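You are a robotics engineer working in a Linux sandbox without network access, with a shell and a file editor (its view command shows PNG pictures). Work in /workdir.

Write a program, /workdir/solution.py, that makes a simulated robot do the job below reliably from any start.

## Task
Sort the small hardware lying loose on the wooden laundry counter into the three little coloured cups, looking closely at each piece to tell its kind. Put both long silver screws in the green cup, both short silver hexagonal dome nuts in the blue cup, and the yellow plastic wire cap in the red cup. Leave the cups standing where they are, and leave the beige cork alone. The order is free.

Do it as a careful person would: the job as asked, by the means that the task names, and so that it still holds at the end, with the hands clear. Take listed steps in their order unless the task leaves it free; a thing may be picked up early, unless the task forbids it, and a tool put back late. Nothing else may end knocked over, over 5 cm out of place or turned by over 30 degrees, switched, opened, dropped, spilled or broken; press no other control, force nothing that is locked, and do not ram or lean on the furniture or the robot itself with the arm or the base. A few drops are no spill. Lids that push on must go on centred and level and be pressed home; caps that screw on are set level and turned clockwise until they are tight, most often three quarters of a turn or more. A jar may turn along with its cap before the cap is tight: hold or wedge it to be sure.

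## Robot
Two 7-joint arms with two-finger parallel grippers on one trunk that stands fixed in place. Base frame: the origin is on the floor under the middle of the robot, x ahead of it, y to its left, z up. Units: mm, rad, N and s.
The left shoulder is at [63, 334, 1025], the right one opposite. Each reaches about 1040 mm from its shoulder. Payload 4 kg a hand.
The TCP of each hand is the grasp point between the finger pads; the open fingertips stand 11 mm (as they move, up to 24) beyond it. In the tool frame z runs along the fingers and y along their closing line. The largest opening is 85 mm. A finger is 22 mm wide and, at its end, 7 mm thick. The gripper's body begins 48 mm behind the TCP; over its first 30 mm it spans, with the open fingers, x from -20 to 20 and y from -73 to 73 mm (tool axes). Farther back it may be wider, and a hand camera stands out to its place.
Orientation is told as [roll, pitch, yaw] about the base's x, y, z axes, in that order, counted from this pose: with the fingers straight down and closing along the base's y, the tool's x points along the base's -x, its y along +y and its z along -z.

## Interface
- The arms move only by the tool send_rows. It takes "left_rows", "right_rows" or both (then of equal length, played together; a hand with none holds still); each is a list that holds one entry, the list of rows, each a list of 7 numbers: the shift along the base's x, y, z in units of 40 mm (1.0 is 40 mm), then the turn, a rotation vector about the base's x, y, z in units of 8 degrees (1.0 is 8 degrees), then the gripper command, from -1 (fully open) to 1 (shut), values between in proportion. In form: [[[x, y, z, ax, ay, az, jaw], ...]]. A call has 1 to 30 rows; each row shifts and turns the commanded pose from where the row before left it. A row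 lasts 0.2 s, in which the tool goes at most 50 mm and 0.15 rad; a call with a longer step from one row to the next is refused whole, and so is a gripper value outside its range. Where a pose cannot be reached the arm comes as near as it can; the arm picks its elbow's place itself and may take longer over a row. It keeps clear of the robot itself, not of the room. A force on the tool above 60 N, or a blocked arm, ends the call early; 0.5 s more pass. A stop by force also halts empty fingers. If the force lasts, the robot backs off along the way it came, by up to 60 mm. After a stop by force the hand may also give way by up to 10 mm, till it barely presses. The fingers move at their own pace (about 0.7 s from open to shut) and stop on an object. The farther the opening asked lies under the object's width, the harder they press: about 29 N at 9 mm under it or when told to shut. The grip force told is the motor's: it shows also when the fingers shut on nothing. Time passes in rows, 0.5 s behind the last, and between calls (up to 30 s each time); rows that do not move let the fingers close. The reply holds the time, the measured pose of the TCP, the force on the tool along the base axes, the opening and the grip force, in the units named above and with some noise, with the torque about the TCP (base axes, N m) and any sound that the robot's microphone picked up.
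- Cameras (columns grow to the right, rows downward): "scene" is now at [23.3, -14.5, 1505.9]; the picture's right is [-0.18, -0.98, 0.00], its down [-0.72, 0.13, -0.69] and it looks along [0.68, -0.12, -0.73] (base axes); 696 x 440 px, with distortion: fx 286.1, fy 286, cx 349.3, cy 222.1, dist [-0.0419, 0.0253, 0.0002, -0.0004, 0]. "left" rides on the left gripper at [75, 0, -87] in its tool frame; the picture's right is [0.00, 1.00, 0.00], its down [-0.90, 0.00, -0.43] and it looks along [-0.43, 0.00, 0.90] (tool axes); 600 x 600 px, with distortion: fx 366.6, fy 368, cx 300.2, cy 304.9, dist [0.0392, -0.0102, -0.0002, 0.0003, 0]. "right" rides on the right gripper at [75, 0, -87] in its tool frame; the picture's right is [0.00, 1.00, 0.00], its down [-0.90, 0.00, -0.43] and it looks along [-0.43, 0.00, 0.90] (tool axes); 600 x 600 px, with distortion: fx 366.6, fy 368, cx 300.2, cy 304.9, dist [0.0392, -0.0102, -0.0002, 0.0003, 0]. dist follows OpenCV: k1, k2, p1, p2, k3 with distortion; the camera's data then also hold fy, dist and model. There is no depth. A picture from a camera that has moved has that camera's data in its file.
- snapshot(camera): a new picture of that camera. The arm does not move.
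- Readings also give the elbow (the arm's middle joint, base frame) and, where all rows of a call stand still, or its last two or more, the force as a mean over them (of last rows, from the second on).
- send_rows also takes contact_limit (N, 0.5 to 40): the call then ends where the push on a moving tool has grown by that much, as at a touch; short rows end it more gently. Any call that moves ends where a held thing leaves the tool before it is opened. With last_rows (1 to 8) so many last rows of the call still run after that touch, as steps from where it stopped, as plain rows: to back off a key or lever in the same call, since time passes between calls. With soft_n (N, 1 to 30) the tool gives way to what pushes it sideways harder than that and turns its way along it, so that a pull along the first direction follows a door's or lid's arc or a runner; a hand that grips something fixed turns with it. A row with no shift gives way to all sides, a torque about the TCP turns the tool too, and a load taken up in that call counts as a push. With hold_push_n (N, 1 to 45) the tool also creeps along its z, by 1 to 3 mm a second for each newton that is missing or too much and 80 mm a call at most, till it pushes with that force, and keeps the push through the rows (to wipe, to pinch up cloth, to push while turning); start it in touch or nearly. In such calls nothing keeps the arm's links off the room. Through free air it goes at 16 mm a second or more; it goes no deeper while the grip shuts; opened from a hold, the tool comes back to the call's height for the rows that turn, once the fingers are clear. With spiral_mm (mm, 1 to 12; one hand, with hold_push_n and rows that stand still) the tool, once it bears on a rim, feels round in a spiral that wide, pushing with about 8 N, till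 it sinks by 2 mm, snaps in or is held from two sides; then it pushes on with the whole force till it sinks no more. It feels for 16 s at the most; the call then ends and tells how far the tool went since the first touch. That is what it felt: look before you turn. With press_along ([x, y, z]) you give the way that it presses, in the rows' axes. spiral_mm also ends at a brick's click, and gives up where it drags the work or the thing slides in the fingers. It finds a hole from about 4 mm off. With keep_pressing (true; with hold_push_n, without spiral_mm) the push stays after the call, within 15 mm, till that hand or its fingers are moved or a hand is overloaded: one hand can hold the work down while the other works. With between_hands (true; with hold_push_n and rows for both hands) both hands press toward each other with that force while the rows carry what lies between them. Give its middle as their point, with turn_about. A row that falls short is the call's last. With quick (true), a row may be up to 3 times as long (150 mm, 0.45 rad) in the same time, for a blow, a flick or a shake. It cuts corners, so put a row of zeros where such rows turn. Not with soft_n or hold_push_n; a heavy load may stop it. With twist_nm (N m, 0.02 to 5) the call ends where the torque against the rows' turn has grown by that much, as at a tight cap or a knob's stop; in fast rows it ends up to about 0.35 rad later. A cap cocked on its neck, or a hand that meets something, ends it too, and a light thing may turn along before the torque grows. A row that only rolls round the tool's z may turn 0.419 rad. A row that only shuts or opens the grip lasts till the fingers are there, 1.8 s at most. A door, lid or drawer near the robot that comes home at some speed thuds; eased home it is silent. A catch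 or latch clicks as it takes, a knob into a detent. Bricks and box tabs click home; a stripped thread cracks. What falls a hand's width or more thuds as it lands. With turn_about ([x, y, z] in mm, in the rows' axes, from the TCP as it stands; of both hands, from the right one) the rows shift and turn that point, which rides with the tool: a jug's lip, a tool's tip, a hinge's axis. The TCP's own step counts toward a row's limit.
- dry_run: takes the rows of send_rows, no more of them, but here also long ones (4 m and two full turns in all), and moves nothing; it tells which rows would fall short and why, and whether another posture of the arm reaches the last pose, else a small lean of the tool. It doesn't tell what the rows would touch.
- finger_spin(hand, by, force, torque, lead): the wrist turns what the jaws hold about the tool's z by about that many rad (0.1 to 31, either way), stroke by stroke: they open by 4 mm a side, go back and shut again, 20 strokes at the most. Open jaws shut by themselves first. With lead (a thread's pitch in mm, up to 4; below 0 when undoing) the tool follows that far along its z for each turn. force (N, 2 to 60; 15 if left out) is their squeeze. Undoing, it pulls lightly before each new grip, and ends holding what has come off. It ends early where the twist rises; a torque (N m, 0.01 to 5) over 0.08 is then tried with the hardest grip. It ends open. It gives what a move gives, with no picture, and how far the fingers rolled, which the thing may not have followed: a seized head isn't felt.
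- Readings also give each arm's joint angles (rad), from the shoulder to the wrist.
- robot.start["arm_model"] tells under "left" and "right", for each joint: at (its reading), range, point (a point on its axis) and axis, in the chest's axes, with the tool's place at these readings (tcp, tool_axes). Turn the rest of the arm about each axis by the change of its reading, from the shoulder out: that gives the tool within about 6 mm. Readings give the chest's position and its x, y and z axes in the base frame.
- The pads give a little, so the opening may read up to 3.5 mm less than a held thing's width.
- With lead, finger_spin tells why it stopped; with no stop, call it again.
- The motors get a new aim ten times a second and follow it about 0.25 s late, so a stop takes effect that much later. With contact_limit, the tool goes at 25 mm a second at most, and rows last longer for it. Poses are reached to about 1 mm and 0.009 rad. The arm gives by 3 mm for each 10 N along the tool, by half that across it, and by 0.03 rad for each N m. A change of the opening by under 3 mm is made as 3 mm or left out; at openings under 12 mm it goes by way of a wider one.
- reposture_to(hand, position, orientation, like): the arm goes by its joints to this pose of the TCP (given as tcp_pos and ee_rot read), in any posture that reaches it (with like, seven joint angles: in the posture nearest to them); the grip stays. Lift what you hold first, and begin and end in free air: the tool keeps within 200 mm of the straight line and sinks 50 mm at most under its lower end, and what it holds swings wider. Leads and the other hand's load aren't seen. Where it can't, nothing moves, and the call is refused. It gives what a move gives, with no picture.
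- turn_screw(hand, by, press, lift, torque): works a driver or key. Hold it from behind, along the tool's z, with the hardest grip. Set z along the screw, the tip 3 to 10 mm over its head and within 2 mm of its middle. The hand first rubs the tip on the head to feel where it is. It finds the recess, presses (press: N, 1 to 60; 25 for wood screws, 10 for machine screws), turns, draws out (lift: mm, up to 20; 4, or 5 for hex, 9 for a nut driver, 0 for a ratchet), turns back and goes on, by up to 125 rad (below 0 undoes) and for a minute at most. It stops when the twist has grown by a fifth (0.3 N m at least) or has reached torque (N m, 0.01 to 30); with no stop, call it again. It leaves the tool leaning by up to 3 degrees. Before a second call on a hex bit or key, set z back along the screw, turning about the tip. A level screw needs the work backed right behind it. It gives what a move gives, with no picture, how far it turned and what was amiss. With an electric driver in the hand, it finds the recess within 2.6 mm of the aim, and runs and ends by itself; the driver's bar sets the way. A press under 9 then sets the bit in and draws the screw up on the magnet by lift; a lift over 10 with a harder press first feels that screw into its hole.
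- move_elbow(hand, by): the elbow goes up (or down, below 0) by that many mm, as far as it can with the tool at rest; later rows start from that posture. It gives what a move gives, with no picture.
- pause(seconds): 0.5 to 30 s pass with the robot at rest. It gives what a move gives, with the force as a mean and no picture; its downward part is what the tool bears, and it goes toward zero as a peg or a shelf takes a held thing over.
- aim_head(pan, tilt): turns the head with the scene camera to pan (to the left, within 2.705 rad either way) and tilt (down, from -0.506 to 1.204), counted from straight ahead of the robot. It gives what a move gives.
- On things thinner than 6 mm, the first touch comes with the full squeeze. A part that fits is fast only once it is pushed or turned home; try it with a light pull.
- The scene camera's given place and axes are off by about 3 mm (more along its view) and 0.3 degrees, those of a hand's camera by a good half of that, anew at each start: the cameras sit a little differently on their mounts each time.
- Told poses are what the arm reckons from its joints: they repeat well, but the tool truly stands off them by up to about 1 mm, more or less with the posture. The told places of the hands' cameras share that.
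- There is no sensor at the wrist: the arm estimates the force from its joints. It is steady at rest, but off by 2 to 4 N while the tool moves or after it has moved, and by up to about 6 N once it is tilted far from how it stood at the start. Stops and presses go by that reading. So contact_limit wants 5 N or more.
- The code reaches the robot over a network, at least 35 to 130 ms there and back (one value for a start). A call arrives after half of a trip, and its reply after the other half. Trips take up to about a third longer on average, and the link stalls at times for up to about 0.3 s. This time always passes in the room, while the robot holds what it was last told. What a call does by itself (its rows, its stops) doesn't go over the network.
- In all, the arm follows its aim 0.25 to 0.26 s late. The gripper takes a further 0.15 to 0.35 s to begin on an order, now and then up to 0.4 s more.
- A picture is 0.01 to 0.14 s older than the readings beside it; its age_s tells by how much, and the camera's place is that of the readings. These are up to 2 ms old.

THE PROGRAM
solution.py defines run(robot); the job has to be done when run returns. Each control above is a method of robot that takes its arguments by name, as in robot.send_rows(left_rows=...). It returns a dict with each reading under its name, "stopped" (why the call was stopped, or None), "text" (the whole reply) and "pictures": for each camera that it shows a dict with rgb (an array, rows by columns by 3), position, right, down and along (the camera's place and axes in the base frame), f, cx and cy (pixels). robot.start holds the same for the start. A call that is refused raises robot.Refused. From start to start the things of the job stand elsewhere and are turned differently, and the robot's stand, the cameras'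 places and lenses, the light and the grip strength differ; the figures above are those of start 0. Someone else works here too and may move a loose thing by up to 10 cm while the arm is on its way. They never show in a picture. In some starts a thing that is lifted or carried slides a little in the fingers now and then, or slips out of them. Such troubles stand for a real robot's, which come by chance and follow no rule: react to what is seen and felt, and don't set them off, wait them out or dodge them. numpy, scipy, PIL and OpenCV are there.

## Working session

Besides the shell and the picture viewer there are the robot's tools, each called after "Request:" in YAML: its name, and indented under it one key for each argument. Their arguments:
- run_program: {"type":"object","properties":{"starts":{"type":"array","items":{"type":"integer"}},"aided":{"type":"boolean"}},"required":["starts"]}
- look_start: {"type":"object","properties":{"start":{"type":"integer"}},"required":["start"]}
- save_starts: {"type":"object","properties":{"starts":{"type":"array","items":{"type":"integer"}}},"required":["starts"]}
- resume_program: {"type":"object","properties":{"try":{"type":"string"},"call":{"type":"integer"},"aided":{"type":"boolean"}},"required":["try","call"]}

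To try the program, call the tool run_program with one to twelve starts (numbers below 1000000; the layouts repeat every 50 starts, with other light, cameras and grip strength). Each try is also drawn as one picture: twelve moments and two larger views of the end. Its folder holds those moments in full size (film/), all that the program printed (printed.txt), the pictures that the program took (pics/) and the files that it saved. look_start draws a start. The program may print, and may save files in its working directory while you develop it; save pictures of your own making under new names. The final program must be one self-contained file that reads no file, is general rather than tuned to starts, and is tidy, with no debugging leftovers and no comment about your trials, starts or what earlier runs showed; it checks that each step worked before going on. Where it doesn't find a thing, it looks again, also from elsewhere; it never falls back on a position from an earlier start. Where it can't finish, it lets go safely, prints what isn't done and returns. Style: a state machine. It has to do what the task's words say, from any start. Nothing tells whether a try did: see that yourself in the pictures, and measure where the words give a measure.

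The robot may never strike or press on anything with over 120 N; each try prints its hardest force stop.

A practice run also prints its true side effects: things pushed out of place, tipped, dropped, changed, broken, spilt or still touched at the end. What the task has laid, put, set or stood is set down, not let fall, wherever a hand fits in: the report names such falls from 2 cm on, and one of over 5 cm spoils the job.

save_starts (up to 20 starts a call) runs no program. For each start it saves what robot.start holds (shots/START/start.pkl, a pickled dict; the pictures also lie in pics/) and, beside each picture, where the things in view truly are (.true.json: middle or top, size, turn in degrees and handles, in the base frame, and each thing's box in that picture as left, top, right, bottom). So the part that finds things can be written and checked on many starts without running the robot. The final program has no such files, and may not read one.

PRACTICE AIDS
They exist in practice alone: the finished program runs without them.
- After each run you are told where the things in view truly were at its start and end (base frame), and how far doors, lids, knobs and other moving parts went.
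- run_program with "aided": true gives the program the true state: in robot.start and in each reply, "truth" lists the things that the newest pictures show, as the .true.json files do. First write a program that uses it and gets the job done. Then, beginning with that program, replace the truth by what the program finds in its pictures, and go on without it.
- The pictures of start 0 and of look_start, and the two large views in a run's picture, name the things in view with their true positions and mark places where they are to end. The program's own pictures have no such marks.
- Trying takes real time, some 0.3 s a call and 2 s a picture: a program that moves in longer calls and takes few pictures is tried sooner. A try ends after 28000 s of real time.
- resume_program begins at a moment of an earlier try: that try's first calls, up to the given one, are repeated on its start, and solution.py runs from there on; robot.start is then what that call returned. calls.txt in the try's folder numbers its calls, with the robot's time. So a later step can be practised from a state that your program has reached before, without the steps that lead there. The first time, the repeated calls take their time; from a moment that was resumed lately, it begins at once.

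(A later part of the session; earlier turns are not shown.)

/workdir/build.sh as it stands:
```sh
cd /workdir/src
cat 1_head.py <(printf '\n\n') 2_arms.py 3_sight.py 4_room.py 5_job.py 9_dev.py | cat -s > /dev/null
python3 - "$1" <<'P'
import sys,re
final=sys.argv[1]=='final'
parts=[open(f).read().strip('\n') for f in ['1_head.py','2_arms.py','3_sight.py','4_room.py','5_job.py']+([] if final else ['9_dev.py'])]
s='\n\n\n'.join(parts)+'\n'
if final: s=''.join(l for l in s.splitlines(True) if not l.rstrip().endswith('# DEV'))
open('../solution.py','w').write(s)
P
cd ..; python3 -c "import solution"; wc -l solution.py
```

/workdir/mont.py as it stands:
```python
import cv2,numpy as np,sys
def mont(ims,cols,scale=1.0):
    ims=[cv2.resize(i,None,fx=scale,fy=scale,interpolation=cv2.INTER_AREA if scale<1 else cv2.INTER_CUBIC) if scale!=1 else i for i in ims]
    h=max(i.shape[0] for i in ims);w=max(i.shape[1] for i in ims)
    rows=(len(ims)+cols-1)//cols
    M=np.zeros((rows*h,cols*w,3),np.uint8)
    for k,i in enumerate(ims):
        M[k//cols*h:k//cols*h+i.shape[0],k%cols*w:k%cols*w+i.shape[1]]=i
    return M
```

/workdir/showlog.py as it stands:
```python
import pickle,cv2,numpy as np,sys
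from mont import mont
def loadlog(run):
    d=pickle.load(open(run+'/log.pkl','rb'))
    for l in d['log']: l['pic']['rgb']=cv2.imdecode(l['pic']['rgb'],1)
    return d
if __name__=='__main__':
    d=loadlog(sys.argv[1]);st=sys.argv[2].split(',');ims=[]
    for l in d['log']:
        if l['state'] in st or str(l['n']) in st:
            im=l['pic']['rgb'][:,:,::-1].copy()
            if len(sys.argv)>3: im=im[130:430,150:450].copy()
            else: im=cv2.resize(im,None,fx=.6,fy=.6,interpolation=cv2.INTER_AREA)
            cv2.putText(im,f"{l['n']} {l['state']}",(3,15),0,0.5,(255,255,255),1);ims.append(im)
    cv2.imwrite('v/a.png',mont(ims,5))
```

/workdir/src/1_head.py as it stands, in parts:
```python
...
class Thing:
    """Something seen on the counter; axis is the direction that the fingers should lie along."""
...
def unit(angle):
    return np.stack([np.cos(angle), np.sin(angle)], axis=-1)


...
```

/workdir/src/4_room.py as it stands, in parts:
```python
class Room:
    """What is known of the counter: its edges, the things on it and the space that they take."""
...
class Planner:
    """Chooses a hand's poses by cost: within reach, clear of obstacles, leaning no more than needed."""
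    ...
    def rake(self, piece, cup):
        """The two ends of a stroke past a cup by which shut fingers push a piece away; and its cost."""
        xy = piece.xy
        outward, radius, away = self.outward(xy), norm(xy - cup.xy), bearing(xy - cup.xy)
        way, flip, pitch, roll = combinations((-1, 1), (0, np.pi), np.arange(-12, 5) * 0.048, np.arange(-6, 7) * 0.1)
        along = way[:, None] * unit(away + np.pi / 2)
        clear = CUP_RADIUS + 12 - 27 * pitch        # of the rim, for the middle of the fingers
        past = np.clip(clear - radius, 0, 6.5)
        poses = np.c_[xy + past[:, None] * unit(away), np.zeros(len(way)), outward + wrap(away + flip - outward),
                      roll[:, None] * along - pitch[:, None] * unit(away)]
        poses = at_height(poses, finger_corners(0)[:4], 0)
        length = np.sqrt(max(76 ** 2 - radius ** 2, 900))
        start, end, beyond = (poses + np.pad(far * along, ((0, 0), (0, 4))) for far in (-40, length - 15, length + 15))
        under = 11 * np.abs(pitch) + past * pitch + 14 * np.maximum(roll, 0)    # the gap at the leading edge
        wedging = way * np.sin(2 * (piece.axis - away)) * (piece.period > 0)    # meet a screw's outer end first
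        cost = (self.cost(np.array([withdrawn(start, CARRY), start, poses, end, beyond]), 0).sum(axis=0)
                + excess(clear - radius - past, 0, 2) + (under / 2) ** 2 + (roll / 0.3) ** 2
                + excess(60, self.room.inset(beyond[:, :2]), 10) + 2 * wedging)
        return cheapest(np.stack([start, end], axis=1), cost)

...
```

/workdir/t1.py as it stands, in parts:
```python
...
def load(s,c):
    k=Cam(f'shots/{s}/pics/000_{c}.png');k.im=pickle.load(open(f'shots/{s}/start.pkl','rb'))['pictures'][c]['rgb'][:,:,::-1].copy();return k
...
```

View /workdir/v/a.png

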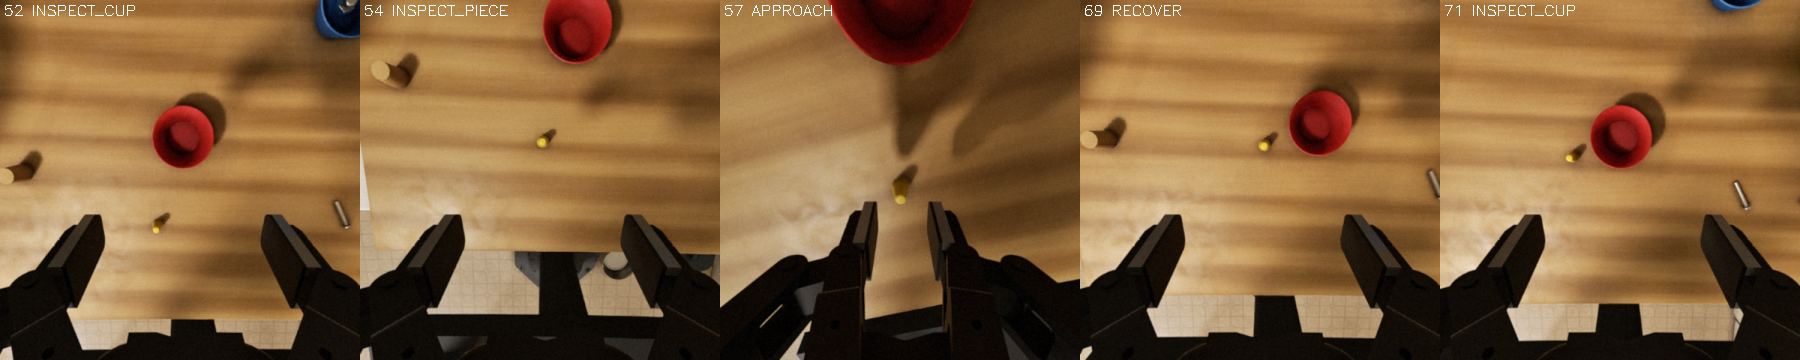

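```bash
cd /workdir && python3 - <<'P'
from showlog import *
d=loadlog('runs/022_start56')
first=True
for l in d['log']:
    if l['truth'] and 40<l['n']<80:
        T=l['truth']
        if first: print(T[0]); first=False
        print(l['n'],l['state'],[(t['name'],[v for k,v in t.items() if k in('middle','top','center','centre','pos','position','middle_mm')]) for t in T if 'cup' in t.get('name','') or 'cap' in t['name']])
P
cat chk.py; ls runs/022_start56/film
```

```text
{'name': 'wood screw', 'centre': [607.0, -245.0, 903.0], 'size': [9.0, 37.0, 9.0], 'yaw': 24.0, 'tilt': 4, 'foot_top_z': [898.0, 909.0]}
42 RELEASE [('muffin cup', [[758.0, -238.0, 916.0]]), ('cap nut', [[705.0, -406.0, 906.0]]), ('muffin cup', [[827.0, -117.0, 916.0]]), ('cap nut', [[828.0, -120.0, 927.0]]), ('wire cap', [[593.0, 77.0, 911.0]]), ('muffin cup', [[701.0, 45.0, 916.0]])]
45 RELEASE [('muffin cup', [[758.0, -238.0, 916.0]]), ('cap nut', [[705.0, -406.0, 906.0]]), ('muffin cup', [[827.0, -117.0, 916.0]]), ('cap nut', [[833.0, -122.0, 910.0]]), ('wire cap', [[593.0, 77.0, 911.0]]), ('muffin cup', [[701.0, 45.0, 916.0]])]
48 CONFIRM [('muffin cup', [[758.0, -238.0, 916.0]]), ('cap nut', [[705.0, -406.0, 906.0]]), ('muffin cup', [[827.0, -117.0, 916.0]]), ('cap nut', [[833.0, -122.0, 910.0]]), ('wire cap', [[593.0, 77.0, 911.0]]), ('muffin cup', [[701.0, 45.0, 916.0]])]
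52 INSPECT_CUP [('muffin cup', [[758.0, -238.0, 916.0]]), ('cap nut', [[705.0, -406.0, 906.0]]), ('muffin cup', [[827.0, -117.0, 916.0]]), ('cap nut', [[833.0, -122.0, 910.0]]), ('wire cap', [[593.0, 77.0, 911.0]]), ('muffin cup', [[701.0, 45.0, 916.0]])]
54 INSPECT_PIECE [('muffin cup', [[758.0, -238.0, 916.0]]), ('cap nut', [[705.0, -406.0, 906.0]]), ('muffin cup', [[827.0, -117.0, 916.0]]), ('cap nut', [[833.0, -122.0, 910.0]]), ('wire cap', [[593.0, 77.0, 911.0]]), ('muffin cup', [[701.0, 45.0, 916.0]])]
57 APPROACH [('muffin cup', [[758.0, -238.0, 916.0]]), ('cap nut', [[705.0, -406.0, 906.0]]), ('muffin cup', [[827.0, -117.0, 916.0]]), ('cap nut', [[833.0, -122.0, 910.0]]), ('wire cap', [[593.0, 77.0, 911.0]]), ('muffin cup', [[701.0, 45.0, 916.0]])]
69 RECOVER [('muffin cup', [[758.0, -238.0, 916.0]]), ('cap nut', [[705.0, -406.0, 906.0]]), ('muffin cup', [[827.0, -117.0, 916.0]]), ('cap nut', [[833.0, -122.0, 910.0]]), ('wire cap', [[655.0, 53.0, 911.0]]), ('muffin cup', [[676.0, -5.0, 916.0]])]
71 INSPECT_CUP [('muffin cup', [[758.0, -238.0, 916.0]]), ('cap nut', [[705.0, -406.0, 906.0]]), ('muffin cup', [[827.0, -117.0, 916.0]]), ('cap nut', [[833.0, -122.0, 910.0]]), ('wire cap', [[655.0, 53.0, 911.0]]), ('muffin cup', [[676.0, -5.0, 916.0]])]
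73 INSPECT_PIECE [('muffin cup', [[758.0, -238.0, 916.0]]), ('cap nut', [[705.0, -406.0, 906.0]]), ('muffin cup', [[827.0, -117.0, 916.0]]), ('cap nut', [[833.0, -122.0, 910.0]]), ('wire cap', [[655.0, 53.0, 911.0]]), ('muffin cup', [[676.0, -5.0, 916.0]])]
76 APPROACH [('muffin cup', [[758.0, -238.0, 916.0]]), ('cap nut', [[705.0, -406.0, 906.0]]), ('muffin cup', [[827.0, -117.0, 916.0]]), ('cap nut', [[833.0, -122.0, 910.0]]), ('wire cap', [[655.0, 53.0, 911.0]]), ('muffin cup', [[676.0, -5.0, 916.0]])]
from showlog import *
import glob,re,os
np.set_printoptions(suppress=True,linewidth=200,precision=1)
for run in sorted(glob.glob(sys.argv[1]),key=lambda r:(r[:8],int(r.split('start')[1]))):
    txt=open(run+'/printed.txt').read().splitlines()
    odd=[l[:170] for l in txt if not l.startswith((' ','STATE','END'))]
    stops=[re.sub(r' F\[.*el\[[^]]*\]','',l)[:190] for l in txt if l.startswith('  #') and not re.search(r'\] *$',l) and 'changed by as much' not in l]
    snd=[re.sub(r' F\[.*el\[[^]]*\]','',l)[:190] for l in txt if l.startswith('  #') and ('sound' in l or 'heard' in l)]
    falls=[float(re.findall(r'[-\d.]+',l.split('load')[1])[2]) for l in txt if l.startswith('   release')]
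    st=[l.split()[1] for l in txt if l.startswith('STATE')]
    print('==',run[5:],'falls',falls,'tries',st.count('INSPECT_CUP'),'search',st.count('SEARCH'),'carry',st.count('CARRY'),'setdown',st.count('SET_DOWN'),'norefine',st.count('GRASP')-sum(l.startswith('   refine') for l in txt),'areas',[re.findall(r'[\d.]+',l)[0].split('.')[0] for l in txt if l.startswith('   area')])
    for l in odd+stops+snd:
        if not l.startswith('All five'): print('    ',l)
    if not any(l.startswith('All five') for l in odd): print('     NOT FINISHED')
    if not os.path.exists(run+'/log.pkl'): continue
    d=pickle.load(open(run+'/log.pkl','rb'))
    known=[];ends={}
    for l in d['log']:
        T=[t for t in l['truth'] or [] if t['centre'][2]<1000]
        for t in T:
            if t['name'] in('muffin cup','cork') or t['name'].endswith(' can'):
                c=np.array(t['centre'])
                if not any(n==t['name'] and np.linalg.norm(c-k)<1.5 for n,k in known):
                    if sum(n==t['name'] for n,k in known)>=(3 if t['name']=='muffin cup' else 1): print('     moved',l['n'],l['state'],t['name'],c,t['tilt'],'by',min(np.linalg.norm(c-k) for n,k in known if n==t['name']).round())
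                    known.append((t['name'],c))
        if l['state']=='CONFIRM':
            eye=np.array(l['pic']['position'][:2]);cups=[t for t in T if t['name']=='muffin cup']
            if cups:
                cup=min(cups,key=lambda t:np.linalg.norm(t['centre'][:2]-eye));c=np.array(cup['centre'])
                ins=[(t['name'].split()[1],int(np.linalg.norm(t['centre'][:2]-c[:2])),int(t['centre'][2]-900)) for t in T if t['name'] in('wood screw','cap nut','wire cap') and np.linalg.norm(t['centre'][:2]-c[:2])<33]
                if ins: ends[ins[0][0]]=ins
    if ends: print('     in cups',list(ends.values()))
00_0s.png
01_22s.png
02_46s.png
03_76s.png
04_107s.png
05_140s.png
06_180s.png
07_225s.png
08_281s.png
09_370s.png
10_464s.png
11_548s.png
```

```bash
cd /workdir && sed -i 's/^_DROP, _RIM = .*/_DROP, _RIM = 0.0, True/' src/9_dev.py && bash build.sh dev && python3 chk.py 'runs/022_start56'
```

```text
1282 solution.py
== 022_start56 falls [17.4, 12.7, 14.6, 13.0] tries 7 search 49 carry 7 setdown 0 norefine 0 areas ['238', '105', '240', '441', '242', '249']
     INJECTED at [659.8, 56.9, 970.0] 3 of 5
     carry: injected drop
     INJECTED at [792.3, -139.1, 971.4] 18 of 21
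     carry: injected drop
     INJECTED at [788.8, -138.1, 972.4] 15 of 19
     carry: injected drop
     rake: the fingers cannot reach under the blue cup's rim
     rake: the fingers cannot reach under the blue cup's rim
     rake: the fingers cannot reach under the blue cup's rim
     rake: the fingers cannot reach under the blue cup's rim
     rake: the fingers cannot reach under the blue cup's rim
     Not done: 1 of 2 nut(s) not in the blue cup
     NOT FINISHED
     moved 69 RECOVER muffin cup [676.  -5. 916.] 0 by 56.0
     in cups [[('nut', 7, 10)], [('cap', 4, 15)], [('screw', 5, 12), ('screw', 2, 11)]]
```

Request:
run_program:
  starts: [56]
  aided: true

```text
start 56: the program ran to its end; ended at 258 s after 150 calls; force stops 0; side effects: none; picture: runs/023_start56/film.png
truly, at the start (base frame, mm): wood screw middle [607.0, -245.0, 903.0], turned 24.0 degrees; muffin cup middle [758.0, -238.0, 916.0], turned 153.0 degrees; wood screw middle [607.0, -153.0, 903.0], turned 117.0 degrees; cap nut middle [705.0, -406.0, 906.0], turned -112.0 degrees; muffin cup middle [827.0, -117.0, 916.0], turned 120.0 degrees; cap nut middle [609.0, 159.0, 906.0], turned 145.0 degrees; wire cap middle [593.0, 77.0, 911.0], turned 116.0 degrees; muffin cup middle [701.0, 45.0, 916.0], turned 119.0 degrees; cork middle [660.0, 238.0, 915.0], turned 90.0 degrees; empty root soda can middle [560.0, -510.0, 961.0], turned 120.0 degrees; nuts drawer middle [349.0, -623.0, 1162.0], slid to 0.0 (shut 0.0, open 100.0); tumble dryer start button middle [484.0, 365.0, 760.0], slid to -0.0 (shut 0.0, open 2.0)
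truly, at the end (base frame, mm): wood screw middle [762.0, -236.0, 918.0], turned 104.0 degrees; muffin cup middle [758.0, -238.0, 916.0], turned 152.0 degrees; wood screw middle [760.0, -238.0, 912.0], turned 98.0 degrees; cap nut middle [840.0, -118.0, 913.0], turned -172.0 degrees; muffin cup middle [827.0, -117.0, 916.0], turned 120.0 degrees; cap nut middle [827.0, -121.0, 910.0], turned 129.0 degrees; wire cap middle [714.0, 40.0, 917.0], turned 102.0 degrees; muffin cup middle [701.0, 45.0, 916.0], turned 119.0 degrees; shelf pins drawer middle [349.0, -623.0, 1229.0], slid to 0.0 (shut 0.0, open 100.0); nuts drawer middle [349.0, -623.0, 1162.0], slid to 0.0 (shut 0.0, open 100.0); magnets drawer middle [111.0, -623.0, 1162.0], slid to 0.0 (shut 0.0, open 100.0); empty root soda can middle [560.0, -510.0, 961.0], turned 120.0 degrees; wednesday morning slider middle [272.0, -681.0, 935.0], slid to 0.0 (shut 0.0, open 42.0); empty lime fizz can middle [560.0, -600.0, 961.0], turned 90.0 degrees
truly, parts that move: nuts drawer slides from 0 (shut) to 100 (open) mm: 0 at the start, 0 to 0 on the way, 0 at the end; tumble dryer start button slides from 0 (shut) to 2 (open) mm: -0 at the start, -0 to -0 on the way, -0 at the end; shelf pins drawer slides from 0 (shut) to 100 (open) mm: 0 at the start, 0 to 0 on the way, 0 at the end; wednesday morning slider slides from 0 (shut) to 42 (open) mm: 0 at the start, 0 to 0 on the way, 0 at the end; left minus contact slides from 0 (shut) to 4 (open) mm: -0 at the start, -0 to -0 on the way, -0 at the end; right minus contact slides from 0 (shut) to 4 (open) mm: -0 at the start, -0 to -0 on the way, -0 at the end; peg drawer slides from 0 (shut) to 450 (open) mm: 0 at the start, 0 to 0 on the way, 0 at the end; iron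 heat dial turns from 0 (shut) to 270 (open) degrees: 0 at the start, 0 to 0 on the way, 0 at the end
```

```bash
cd /workdir && cat > solution.py <<'P'
def run(robot):
    r = robot.snapshot(camera="left")
    print([(t["name"], t["centre"], t["tilt"]) for t in r["truth"] if t["name"] in ("muffin cup", "wire cap")])
P
```

```text
(no output)
```

Request:
resume_program:
  try: "022_start56"
  call: 64
  aided: true

```text
start 56: the program ran to its end; ended at 130 s after 1 calls; force stops 0; side effects: wire cap is still touched; picture: runs/024_start56/film.png
truly, at the start (base frame, mm): wood screw middle [607.0, -245.0, 903.0], turned 24.0 degrees; muffin cup middle [758.0, -238.0, 916.0], turned 153.0 degrees; wood screw middle [607.0, -153.0, 903.0], turned 117.0 degrees; cap nut middle [705.0, -406.0, 906.0], turned -112.0 degrees; muffin cup middle [827.0, -117.0, 916.0], turned 120.0 degrees; cap nut middle [609.0, 159.0, 906.0], turned 145.0 degrees; wire cap middle [593.0, 77.0, 911.0], turned 116.0 degrees; muffin cup middle [701.0, 45.0, 916.0], turned 119.0 degrees; cork middle [660.0, 238.0, 915.0], turned 90.0 degrees; empty root soda can middle [560.0, -510.0, 961.0], turned 120.0 degrees; nuts drawer middle [349.0, -623.0, 1162.0], slid to 0.0 (shut 0.0, open 100.0); tumble dryer start button middle [484.0, 365.0, 760.0], slid to -0.0 (shut 0.0, open 2.0)
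truly, at the end (base frame, mm): wood screw middle [607.0, -245.0, 903.0], turned 24.0 degrees; muffin cup middle [758.0, -238.0, 916.0], turned 153.0 degrees; wood screw middle [607.0, -153.0, 903.0], turned 117.0 degrees; cap nut middle [705.0, -406.0, 906.0], turned -112.0 degrees; muffin cup middle [827.0, -117.0, 916.0], turned 120.0 degrees; cap nut middle [833.0, -122.0, 910.0], turned 135.0 degrees; wire cap middle [662.0, 56.0, 955.0], turned 112.0 degrees; muffin cup middle [701.0, 45.0, 916.0], turned 119.0 degrees; cork middle [660.0, 238.0, 915.0], turned 90.0 degrees; shelf pins drawer middle [349.0, -623.0, 1229.0], slid to 0.0 (shut 0.0, open 100.0); nuts drawer middle [349.0, -623.0, 1162.0], slid to 0.0 (shut 0.0, open 100.0); iron middle [960.0, 40.0, 976.0], turned 90.0 degrees; magnets drawer middle [111.0, -623.0, 1162.0], slid to 0.0 (shut 0.0, open 100.0); peg drawer middle [683.0, -205.0, 735.0], slid to 0.0 (shut 0.0, open 450.0); empty root soda can middle [560.0, -510.0, 961.0], turned 120.0 degrees; tumble dryer start button middle [484.0, 365.0, 760.0], slid to -0.0 (shut 0.0, open 2.0)
truly, parts that move: nuts drawer slides from 0 (shut) to 100 (open) mm: 0 at the start, 0 to 0 on the way, 0 at the end; tumble dryer start button slides from 0 (shut) to 2 (open) mm: -0 at the start, -0 to -0 on the way, -0 at the end; saturday morning slider slides from 0 (shut) to 42 (open) mm: 0 at the start, 0 to 0 on the way, 0 at the end; sunday morning slider slides from 0 (shut) to 42 (open) mm: 0 at the start, 0 to 0 on the way, 0 at the end; peg drawer slides from 0 (shut) to 450 (open) mm: 0 at the start, 0 to 0 on the way, 0 at the end; iron heat dial turns from 0 (shut) to 270 (open) degrees: 0 at the start, 0 to 0 on the way, 0 at the end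; tumble dryer power button slides from 0 (shut) to 2 (open) mm: -0 at the start, -0 to -0 on the way, -0 at the end; shelf pins drawer slides from 0 (shut) to 100 (open) mm: 0 at the start, 0 to 0 on the way, 0 at the end
[('muffin cup', [758.0, -238.0, 916.0], 0), ('muffin cup', [827.0, -117.0, 916.0], 0), ('wire cap', [662.0, 56.0, 955.0], 6), ('muffin cup', [701.0, 45.0, 916.0], 0)]
```

```bash
cd /workdir && cat > solution.py <<'P'
import numpy as np
def run(robot):
    def show(tag):
        r = robot.snapshot(camera="left")
        print(tag, [(t["centre"], t["tilt"]) for t in r["truth"] if t["name"] in ("muffin cup", "wire cap") and t["centre"][1] > -60])
    for jaw in (0.4, 1):
        r = robot.send_rows(left_rows=[[[0] * 6 + [jaw]]]); show(f"jaw {jaw} {r['left_tcp_pos']} {r['left_force']}")
    for n in range(3):
        r = robot.send_rows(left_rows=[[[0, 0, .82, 0, 0, 0, 1]]]); show(f"up {r['left_tcp_pos']}")
    r = robot.send_rows(left_rows=[[[-.6, 0, 0, 0, 0, 0, -1]] * 2]); show(f"back {r['left_tcp_pos']}")
P
```

```text
(no output)
```

Request:
resume_program:
  try: "022_start56"
  call: 64
  aided: true

```text
start 56: the program ran to its end; ended at 138 s after 12 calls; force stops 0; side effects: muffin cup was pushed out of place; picture: runs/025_start56/film.png
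truly, at the start (base frame, mm): wood screw middle [607.0, -245.0, 903.0], turned 24.0 degrees; muffin cup middle [758.0, -238.0, 916.0], turned 153.0 degrees; wood screw middle [607.0, -153.0, 903.0], turned 117.0 degrees; cap nut middle [705.0, -406.0, 906.0], turned -112.0 degrees; muffin cup middle [827.0, -117.0, 916.0], turned 120.0 degrees; cap nut middle [609.0, 159.0, 906.0], turned 145.0 degrees; wire cap middle [593.0, 77.0, 911.0], turned 116.0 degrees; muffin cup middle [701.0, 45.0, 916.0], turned 119.0 degrees; cork middle [660.0, 238.0, 915.0], turned 90.0 degrees; empty root soda can middle [560.0, -510.0, 961.0], turned 120.0 degrees; nuts drawer middle [349.0, -623.0, 1162.0], slid to 0.0 (shut 0.0, open 100.0); tumble dryer start button middle [484.0, 365.0, 760.0], slid to -0.0 (shut 0.0, open 2.0)
truly, at the end (base frame, mm): wood screw middle [607.0, -245.0, 903.0], turned 24.0 degrees; muffin cup middle [758.0, -238.0, 916.0], turned 153.0 degrees; wood screw middle [607.0, -153.0, 903.0], turned 117.0 degrees; cap nut middle [705.0, -406.0, 906.0], turned -112.0 degrees; muffin cup middle [827.0, -117.0, 916.0], turned 120.0 degrees; cap nut middle [833.0, -122.0, 910.0], turned 135.0 degrees; wire cap middle [655.0, 53.0, 911.0], turned 58.0 degrees; muffin cup middle [676.0, -5.0, 916.0], turned 120.0 degrees; cork middle [660.0, 238.0, 915.0], turned 90.0 degrees; shelf pins drawer middle [349.0, -623.0, 1229.0], slid to 0.0 (shut 0.0, open 100.0); nuts drawer middle [349.0, -623.0, 1162.0], slid to 0.0 (shut 0.0, open 100.0); magnets drawer middle [111.0, -623.0, 1162.0], slid to 0.0 (shut 0.0, open 100.0); iron heat dial middle [960.0, 55.0, 979.0], turned to 0.0 degrees (shut 0.0, open 270.0); iron middle [960.0, 40.0, 976.0], turned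 90.0 degrees; empty root soda can middle [560.0, -510.0, 961.0], turned 120.0 degrees; peg drawer middle [683.0, -205.0, 735.0], slid to 0.0 (shut 0.0, open 450.0)
truly, parts that move: nuts drawer slides from 0 (shut) to 100 (open) mm: 0 at the start, 0 to 0 on the way, 0 at the end; tumble dryer start button slides from 0 (shut) to 2 (open) mm: -0 at the start, -0 to -0 on the way, -0 at the end; shelf pins drawer slides from 0 (shut) to 100 (open) mm: 0 at the start, 0 to 0 on the way, 0 at the end; iron heat dial turns from 0 (shut) to 270 (open) degrees: 0 at the start, 0 to 0 on the way, 0 at the end; magnets drawer slides from 0 (shut) to 100 (open) mm: 0 at the start, 0 to 0 on the way, 0 at the end; peg drawer slides from 0 (shut) to 450 (open) mm: 0 at the start, 0 to 0 on the way, 0 at the end
jaw 0.4 [659.8, 57.2, 970.3] [2.8, 1.9, 1.0] [([655.0, 53.0, 911.0], 0), ([676.0, -5.0, 916.0], 0)]
jaw 1 [659.7, 57.1, 970.2] [2.8, 2.3, 1.2] [([655.0, 53.0, 911.0], 0), ([676.0, -5.0, 916.0], 0)]
up [659.7, 55.9, 1002.5] [([655.0, 53.0, 911.0], 0), ([676.0, -5.0, 916.0], 0)]
up [660.2, 56.3, 1035.3] [([655.0, 53.0, 911.0], 0), ([676.0, -5.0, 916.0], 0)]
up [660.1, 57.3, 1068.0] [([655.0, 53.0, 911.0], 0), ([676.0, -5.0, 916.0], 0)]
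back [612.0, 58.0, 1067.6] [([655.0, 53.0, 911.0], 0), ([676.0, -5.0, 916.0], 0)]
```

```bash
cd /workdir && sed -i 's/np.arange(-12, 5) \* 0.048, np.arange(-6, 7) \* 0.1)/np.arange(-12, 13) * 0.048, np.arange(-6, 7) * 0.1)/' src/4_room.py && bash build.sh dev && cat > rakereach.py <<'P'
import solution as S, numpy as np, pickle, glob, json
np.set_printoptions(suppress=True,precision=2,linewidth=200)
cups=set()
for f in glob.glob('shots/*/pics/*scene.true.json'):
    T=json.load(open(f)); T=T['things'] if isinstance(T,dict) else T
    for t in T:
        if t['name']=='muffin cup': cups.add(tuple(t['centre'][:2]))
cups=np.array(sorted(cups)); print(len(cups), cups.min(0), cups.max(0))
bad=0;n=0
for c in cups[::3]:
    room=S.Room(np.array([max(c[0]-380,304),-690.]),np.array([1100.,290.]))
    cup=S.Thing('blue',c); room.things=[cup]
    row=[]
    for a in np.arange(8)*np.pi/4:
        p=S.Thing('stray',c+33*S.unit(a))
        cost=min(S.Planner(room,h,cup).rake(p,cup)[1] for h in S.HANDS)
        row.append(round(cost)); n+=1; bad+=cost>150
    print(c,row)
print(bad,n)
P
python3 rakereach.py
```

```text
1282 solution.py
90 [ 375. -406.] [932. 117.]
[375. -54.] [3, 2, 3, 2, 11, 2, 3, 4]
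[548. -30.] [2, 2, 3, 2, 3, 2, 3, 3]
[ 575. -203.] [2, 2, 3, 2, 2, 3, 4, 3]
[ 596. -240.] [2, 3, 4, 3, 2, 3, 4, 3]
[602.  68.] [3, 4, 4, 2, 2, 2, 3, 3]
[624. -91.] [3, 3, 3, 2, 2, 2, 4, 4]
[627. 106.] [3, 4, 4, 2, 2, 2, 3, 3]
[ 637. -220.] [2, 3, 4, 3, 2, 3, 4, 3]
[ 644. -251.] [2, 3, 4, 3, 2, 3, 4, 3]
[648. -42.] [5, 5, 3, 2, 2, 2, 4, 4]
[ 664. -141.] [5, 4, 4, 2, 2, 2, 4, 4]
[676.  15.] [9, 5, 4, 2, 2, 2, 4, 5]
[692. -47.] [10, 6, 4, 2, 2, 2, 4, 5]
[ 702. -233.] [9, 4, 4, 3, 2, 3, 5, 4]
[711. -39.] [14, 6, 4, 2, 2, 2, 4, 5]
[ 717. -142.] [12, 7, 5, 4, 2, 3, 4, 4]
[729.  90.] [23, 7, 4, 2, 2, 3, 4, 7]
[ 734. -163.] [16, 7, 5, 3, 2, 3, 5, 5]
[ 753. -172.] [24, 9, 5, 3, 2, 3, 5, 5]
[ 759. -357.] [29, 5, 5, 3, 2, 3, 5, 7]
[ 771. -158.] [31, 12, 6, 4, 2, 3, 5, 6]
[ 776. -180.] [31, 12, 6, 4, 2, 3, 5, 6]
[ 807. -361.] [54, 7, 6, 3, 2, 3, 6, 17]
[ 812. -311.] [56, 9, 6, 3, 2, 3, 6, 10]
[ 817. -170.] [60, 26, 7, 4, 3, 3, 6, 8]
[ 824. -199.] [67, 26, 7, 4, 3, 3, 6, 11]
[ 827. -117.] [69, 40, 8, 5, 3, 4, 6, 11]
[836. -17.] [79, 34, 7, 6, 6, 6, 7, 23]
[845. -79.] [83, 58, 9, 6, 5, 5, 7, 26]
[ 860. -406.] [103, 42, 7, 5, 4, 5, 7, 71]
0 240
```

```bash
cd /workdir && sed -i 's/^_DROP, _RIM = .*/_DROP, _RIM = 0.6, True/' src/9_dev.py && bash build.sh dev
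```

```text
1282 solution.py
```

Request:
run_program:
  starts: [56,57,58,59]
  aided: true

```text
start 56: the program ran to its end; ended at 362 s after 216 calls; force stops 0; side effects: none; picture: runs/026_start56/film.png
truly, at the start (base frame, mm): wood screw middle [607.0, -245.0, 903.0], turned 24.0 degrees; muffin cup middle [758.0, -238.0, 916.0], turned 153.0 degrees; wood screw middle [607.0, -153.0, 903.0], turned 117.0 degrees; cap nut middle [705.0, -406.0, 906.0], turned -112.0 degrees; muffin cup middle [827.0, -117.0, 916.0], turned 120.0 degrees; cap nut middle [609.0, 159.0, 906.0], turned 145.0 degrees; wire cap middle [593.0, 77.0, 911.0], turned 116.0 degrees; muffin cup middle [701.0, 45.0, 916.0], turned 119.0 degrees; cork middle [660.0, 238.0, 915.0], turned 90.0 degrees; empty root soda can middle [560.0, -510.0, 961.0], turned 120.0 degrees; nuts drawer middle [349.0, -623.0, 1162.0], slid to 0.0 (shut 0.0, open 100.0); tumble dryer start button middle [484.0, 365.0, 760.0], slid to -0.0 (shut 0.0, open 2.0)
truly, at the end (base frame, mm): muffin cup middle [758.0, -238.0, 916.0], turned 153.0 degrees; wood screw middle [759.0, -238.0, 911.0], turned -70.0 degrees; muffin cup middle [826.0, -117.0, 916.0], turned 123.0 degrees; cap nut middle [834.0, -121.0, 910.0], turned 142.0 degrees; wire cap middle [713.0, 39.0, 917.0], turned 102.0 degrees; muffin cup middle [701.0, 45.0, 916.0], turned 119.0 degrees; shelf pins drawer middle [349.0, -623.0, 1229.0], slid to 0.0 (shut 0.0, open 100.0); nuts drawer middle [349.0, -623.0, 1162.0], slid to 0.0 (shut 0.0, open 100.0); magnets drawer middle [111.0, -623.0, 1162.0], slid to 0.0 (shut 0.0, open 100.0); empty root soda can middle [560.0, -510.0, 961.0], turned 120.0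 degrees; wednesday morning slider middle [272.0, -681.0, 935.0], slid to 0.0 (shut 0.0, open 42.0); empty lime fizz can middle [560.0, -600.0, 961.0], turned 90.0 degrees; tuesday evening slider middle [170.0, -681.0, 967.0], slid to 0.0 (shut 0.0, open 42.0)
truly, parts that move: nuts drawer slides from 0 (shut) to 100 (open) mm: 0 at the start, 0 to 0 on the way, 0 at the end; tumble dryer start button slides from 0 (shut) to 2 (open) mm: -0 at the start, -0 to -0 on the way, -0 at the end; shelf pins drawer slides from 0 (shut) to 100 (open) mm: 0 at the start, 0 to 0 on the way, 0 at the end; wednesday morning slider slides from 0 (shut) to 42 (open) mm: 0 at the start, 0 to 0 on the way, 0 at the end; left minus contact slides from 0 (shut) to 4 (open) mm: -0 at the start, -0 to -0 on the way, -0 at the end; right minus contact slides from 0 (shut) to 4 (open) mm: -0 at the start, -0 to -0 on the way, -0 at the end; peg drawer slides from 0 (shut) to 450 (open) mm: 0 at the start, 0 to 0 on the way, 0 at the end; iron heat dial turns from 0 (shut) to 270 (open) degrees: 0 at the start, 0 to 0 on the way, 0 at the end

start 57: the program ran to its end; ended at 386 s after 236 calls; force stops 0; side effects: none; picture: runs/026_start57/film.png
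truly, at the start (base frame, mm): wood screw middle [566.0, -170.0, 903.0], turned 44.0 degrees; muffin cup middle [714.0, -267.0, 916.0], turned 98.0 degrees; wood screw middle [600.0, -231.0, 903.0], turned -80.0 degrees; cap nut middle [746.0, -462.0, 906.0], turned -38.0 degrees; muffin cup middle [734.0, -163.0, 916.0], turned 172.0 degrees; cap nut middle [760.0, 54.0, 906.0], turned 41.0 degrees; wire cap middle [735.0, -17.0, 911.0], turned -150.0 degrees; muffin cup middle [676.0, 15.0, 916.0], turned 101.0 degrees; cork middle [639.0, 130.0, 915.0], turned 90.0 degrees; cap nut middle [365.0, -650.0, 1155.0], turned -177.0 degrees; shelf pin middle [433.0, -650.0, 1217.0], turned 177.0 degrees; felt pad middle [433.0, -650.0, 1283.0], turned 178.0 degrees; nuts drawer middle [399.0, -673.0, 1162.0], slid to 0.0 (shut 0.0, open 100.0); shelf pins drawer middle [399.0, -673.0, 1229.0], slid to 0.0 (shut 0.0, open 100.0); bumpers drawer middle [280.0, -673.0, 1162.0], slid to 0.0 (shut 0.0, open 100.0); wire caps drawer middle [280.0, -673.0, 1229.0], slid to 0.0 (shut 0.0, open 100.0)
truly, at the end (base frame, mm): wood screw middle [715.0, -266.0, 911.0], turned 91.0 degrees; muffin cup middle [714.0, -267.0, 916.0], turned 98.0 degrees; wood screw middle [716.0, -267.0, 917.0], turned -85.0 degrees; cap nut middle [745.0, -159.0, 914.0], turned -35.0 degrees; muffin cup middle [734.0, -163.0, 916.0], turned 173.0 degrees; cap nut middle [732.0, -164.0, 910.0], turned 104.0 degrees; wire cap middle [676.0, 14.0, 915.0], turned -144.0 degrees; muffin cup middle [676.0, 15.0, 916.0], turned 101.0 degrees; cap nut middle [365.0, -650.0, 1155.0], turned -177.0 degrees; shelf pin middle [433.0, -650.0, 1217.0], turned 177.0 degrees; bumpers drawer middle [280.0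, -673.0, 1162.0], slid to 0.0 (shut 0.0, open 100.0); shelf pins drawer middle [399.0, -673.0, 1229.0], slid to 0.0 (shut 0.0, open 100.0); nuts drawer middle [399.0, -673.0, 1162.0], slid to 0.0 (shut 0.0, open 100.0); felt pads drawer middle [399.0, -673.0, 1295.0], slid to 0.0 (shut 0.0, open 100.0); empty root soda can middle [610.0, -560.0, 961.0], turned 120.0 degrees
truly, parts that move: nuts drawer slides from 0 (shut) to 100 (open) mm: 0 at the start, 0 to 0 on the way, 0 at the end; shelf pins drawer slides from 0 (shut) to 100 (open) mm: 0 at the start, 0 to 0 on the way, 0 at the end; bumpers drawer slides from 0 (shut) to 100 (open) mm: 0 at the start, 0 to 0 on the way, 0 at the end; wire caps drawer slides from 0 (shut) to 100 (open) mm: 0 at the start, 0 to 0 on the way, 0 at the end; felt pads drawer slides from 0 (shut) to 100 (open) mm: 0 at the start, 0 to 0 on the way, 0 at the end; left minus contact slides from 0 (shut) to 4 (open) mm: -0 at the start, -0 to -0 on the way, -0 at the end; right minus contact slides from 0 (shut) to 4 (open) mm: -0 at the start, -0 to -0 on the way, -0 at the end; peg drawer slides from 0 (shut) to 450 (open) mm: 0 at the start, 0 to 0 on the way, 0 at the end

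start 58: the program ran to its end; ended at 777 s after 412 calls; force stops 0; side effects: none; picture: runs/026_start58/film.png
truly, at the start (base frame, mm): wood screw middle [755.0, -109.0, 903.0], turned 9.0 degrees; muffin cup middle [851.0, -327.0, 916.0], turned -113.0 degrees; wood screw middle [653.0, -76.0, 903.0], turned 145.0 degrees; cap nut middle [788.0, -376.0, 906.0], turned -15.0 degrees; muffin cup middle [861.0, -180.0, 916.0], turned -158.0 degrees; cap nut middle [672.0, 99.0, 906.0], turned 40.0 degrees; wire cap middle [688.0, 135.0, 911.0], turned -155.0 degrees; muffin cup middle [835.0, -59.0, 916.0], turned 167.0 degrees; felt pad middle [315.0, -600.0, 1283.0], turned 177.0 degrees; nuts drawer middle [349.0, -623.0, 1162.0], slid to 0.0 (shut 0.0, open 100.0); shelf pins drawer middle [349.0, -623.0, 1229.0], slid to 0.0 (shut 0.0, open 100.0); spare drawer knob middle [264.0, -600.0, 1292.0], turned 175.0 degrees; felt pad middle [349.0, -618.0, 1283.0], turned 179.0 degrees; felt pads drawer middle [349.0, -623.0, 1295.0], slid to 0.0 (shut 0.0, open 100.0); wire cap middle [196.0, -600.0, 1226.0], turned -179.0 degrees; door bumper middle [196.0, -600.0, 1153.0], turned 178.0 degrees
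truly, at the end (base frame, mm): muffin cup middle [852.0, -336.0, 916.0], turned -102.0 degrees; muffin cup middle [862.0, -180.0, 916.0], turned -158.0 degrees; muffin cup middle [835.0, -59.0, 916.0], turned 167.0 degrees; cap nut middle [315.0, -600.0, 1155.0], turned -177.0 degrees; felt pad middle [315.0, -600.0, 1283.0], turned 177.0 degrees; felt pad middle [383.0, -600.0, 1283.0], turned 178.0 degrees; shelf pins drawer middle [349.0, -623.0, 1229.0], slid to 0.0 (shut 0.0, open 100.0); felt pad middle [349.0, -618.0, 1283.0], turned 179.0 degrees; nuts drawer middle [349.0, -623.0, 1162.0], slid to 0.0 (shut 0.0, open 100.0); door bumper middle [196.0, -600.0, 1153.0], turned 178.0 degrees; wire caps drawer middle [230.0, -623.0, 1229.0], slid to 0.0 (shut 0.0, open 100.0); felt pads drawer middle [349.0, -623.0, 1295.0], slid to 0.0 (shut 0.0, open 100.0); bumpers drawer middle [230.0, -623.0, 1162.0], slid to 0.0 (shut 0.0, open 100.0); knobs drawer middle [230.0, -623.0, 1295.0], slid to 0.0 (shut 0.0, open 100.0); screws drawer middle [349.0, -623.0, 1362.0], slid to 0.0 (shut 0.0, open 100.0); magnets drawer middle [111.0, -623.0, 1162.0], slid to 0.0 (shut 0.0, open 100.0)
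truly, parts that move: nuts drawer slides from 0 (shut) to 100 (open) mm: 0 at the start, 0 to 0 on the way, 0 at the end; shelf pins drawer slides from 0 (shut) to 100 (open) mm: 0 at the start, 0 to 0 on the way, 0 at the end; felt pads drawer slides from 0 (shut) to 100 (open) mm: 0 at the start, 0 to 0 on the way, 0 at the end; wire caps drawer slides from 0 (shut) to 100 (open) mm: 0 at the start, 0 to 0 on the way, 0 at the end; left minus contact slides from 0 (shut) to 4 (open) mm: -0 at the start, -0 to -0 on the way, -0 at the end; right minus contact slides from 0 (shut) to 4 (open) mm: -0 at the start, -0 to -0 on the way, -0 at the end; peg drawer slides from 0 (shut) to 450 (open) mm: 0 at the start, 0 to 0 on the way, 0 at the end; iron heat dial turns from 0 (shut) to 270 (open) degrees: 0 at the start, 0 to 0 on the way, 0 at the end

start 59: the program ran to its end; ended at 412 s after 242 calls; force stops 0; side effects: none; picture: runs/026_start59/film.png
truly, at the start (base frame, mm): wood screw middle [656.0, -358.0, 903.0], turned 96.0 degrees; muffin cup middle [759.0, -357.0, 916.0], turned 172.0 degrees; cap nut middle [514.0, -188.0, 906.0], turned -23.0 degrees; muffin cup middle [771.0, -158.0, 916.0], turned 53.0 degrees; cap nut middle [766.0, 122.0, 906.0], turned -120.0 degrees; wire cap middle [590.0, 93.0, 911.0], turned 82.0 degrees; muffin cup middle [720.0, -55.0, 916.0], turned 16.0 degrees; nuts drawer middle [349.0, -622.0, 1162.0], slid to 0.0 (shut 0.0, open 100.0); cork middle [727.0, 180.0, 915.0], turned 90.0 degrees; empty root soda can middle [560.0, -510.0, 961.0], turned 120.0 degrees; empty lime fizz can middle [560.0, -600.0, 961.0], turned 90.0 degrees; tumble dryer start button middle [484.0, 365.0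, 760.0], slid to -0.0 (shut 0.0, open 2.0)
truly, at the end (base frame, mm): wood screw middle [762.0, -358.0, 914.0], turned 90.0 degrees; muffin cup middle [759.0, -357.0, 916.0], turned 172.0 degrees; muffin cup middle [771.0, -159.0, 916.0], turned 50.0 degrees; cap nut middle [761.0, -165.0, 913.0], turned -67.0 degrees; wire cap middle [733.0, -49.0, 917.0], turned 77.0 degrees; muffin cup middle [720.0, -55.0, 916.0], turned 16.0 degrees; cap nut middle [315.0, -600.0, 1155.0], turned -177.0 degrees; door bumper middle [264.0, -600.0, 1153.0], turned 177.0 degrees; felt pad middle [383.0, -600.0, 1283.0], turned 178.0 degrees; shelf pins drawer middle [349.0, -622.0, 1229.0], slid to 0.0 (shut 0.0, open 100.0); felt pad middle [349.0, -618.0, 1283.0], turned 179.0 degrees; nuts drawer middle [349.0, -622.0, 1162.0], slid to 0.0 (shut 0.0, open 100.0); wire caps drawer middle [230.0, -622.0, 1229.0], slid to 0.0 (shut 0.0, open 100.0); felt pads drawer middle [349.0, -622.0, 1295.0], slid to 0.0 (shut 0.0, open 100.0); bumpers drawer middle [230.0, -622.0, 1162.0], slid to 0.0 (shut 0.0, open 100.0); screws drawer middle [349.0, -622.0, 1362.0], slid to 0.0 (shut 0.0, open 100.0)
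truly, parts that move: nuts drawer slides from 0 (shut) to 100 (open) mm: 0 at the start, 0 to 0 on the way, 0 at the end; tumble dryer start button slides from 0 (shut) to 2 (open) mm: -0 at the start, -0 to -0 on the way, -0 at the end; wednesday morning slider slides from 0 (shut) to 42 (open) mm: 0 at the start, 0 to 0 on the way, 0 at the end; shelf pins drawer slides from 0 (shut) to 100 (open) mm: 0 at the start, 0 to 0 on the way, 0 at the end; wire caps drawer slides from 0 (shut) to 100 (open) mm: 0 at the start, 0 to 0 on the way, 0 at the end; felt pads drawer slides from 0 (shut) to 100 (open) mm: 0 at the start, 0 to 0 on the way, 0 at the end; bumpers drawer slides from 0 (shut) to 100 (open) mm: 0 at the start, 0 to 0 on the way, 0 at the end; left minus contact slides from 0 (shut) to 4 (open) mm: -0 at the start, -0 to -0 on the way, -0 at the end
```

```bash
cd /workdir && python3 chk.py 'runs/026*'; cat rk.sh
```

```text
== 026_start56 falls [17.2, 13.6, 15.1, 14.1] tries 8 search 1 carry 8 setdown 0 norefine 0 areas ['248', '241', '168', '389', '393']
     INJECTED at [722.1, -217.9, 967.9] 6 of 8
     carry: injected drop
     INJECTED at [718.8, -239.5, 968.7] 8 of 11
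     carry: injected drop
     INJECTED at [796.3, -135.5, 971.5] 19 of 21
     carry: injected drop
     INJECTED at [720.6, -233.9, 968.9] 2 of 5
     carry: injected drop
     in cups [[('nut', 8, 11), ('nut', 8, 10)], [('cap', 13, 17)], [('screw', 7, 12), ('screw', 1, 11)]]
== 026_start57 falls [12.4, 11.0, 12.5, 15.2, 14.9] tries 9 search 1 carry 9 setdown 0 norefine 0 areas ['107', '0', '146', '234', '226', '373']
     INJECTED at [735.7, -116.9, 972.3] 7 of 9
     carry: injected drop
     INJECTED at [736.2, -122.7, 970.6] 3 of 8
     carry: injected drop
     INJECTED at [718.8, -123.6, 969.4] 4 of 8
     carry: injected drop
     INJECTED at [740.2, -120.7, 970.6] 3 of 5
     carry: injected drop
     in cups [[('cap', 1, 15)], [('screw', 1, 11), ('screw', 2, 17)], [('nut', 11, 14), ('nut', 2, 10)]]
== 026_start58 falls [16.1, 17.3, 17.9] tries 12 search 48 carry 7 setdown 0 norefine 0 areas ['147', '152', '147', '0', '212']
     INJECTED at [822.0, -152.8, 971.9] 11 of 13
     carry: injected drop
     INJECTED at [820.4, -301.9, 971.6] 23 of 27
     carry: injected drop
     INJECTED at [821.8, -167.8, 971.7] 7 of 11
     carry: injected drop
     INJECTED at [821.8, -176.4, 971.4] 5 of 7
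     carry: injected drop
     Not done: 1 of 2 screw(s) not in the green cup; 1 of 2 nut(s) not in the blue cup
     NOT FINISHED
     moved 248 SEARCH muffin cup [ 851. -329.  916.] 0 by 2.0
     moved 282 SEARCH muffin cup [ 851. -331.  916.] 0 by 2.0
     moved 300 SEARCH muffin cup [ 851. -334.  916.] 0 by 3.0
     moved 324 SEARCH muffin cup [ 852. -336.  916.] 0 by 2.0
     in cups [[('cap', 10, 15)], [('screw', 2, 11)], [('nut', 9, 10)]]
== 026_start59 falls [13.2, 13.1, 16.4, 14.4, 16.2] tries 9 search 1 carry 9 setdown 0 norefine 0 areas ['252', '172', '220', '121', '365']
     INJECTED at [771.6, -120.6, 972.0] 9 of 11
     carry: injected drop
     INJECTED at [775.2, -115.9, 971.6] 2 of 12
     carry: injected drop
     INJECTED at [763.3, -118.3, 971.5] 6 of 12
     carry: injected drop
     INJECTED at [763.6, -116.4, 971.5] 3 of 9
     carry: injected drop
     in cups [[('cap', 14, 17)], [('screw', 3, 14), ('screw', 1, 8)], [('nut', 4, 10), ('nut', 11, 13)]]
sed -E 's/ q\[.*el\[[^]]*\]//' $1/printed.txt | awk '/^STATE RAKE/{f=1} /^STATE (SEARCH|CHOOSE)/{f=0} (f&&(!/^  #/||/stopped/))||/^STATE (GRASP|RECOV)/||/^[a-zNI]/' | cut -c1-140
```

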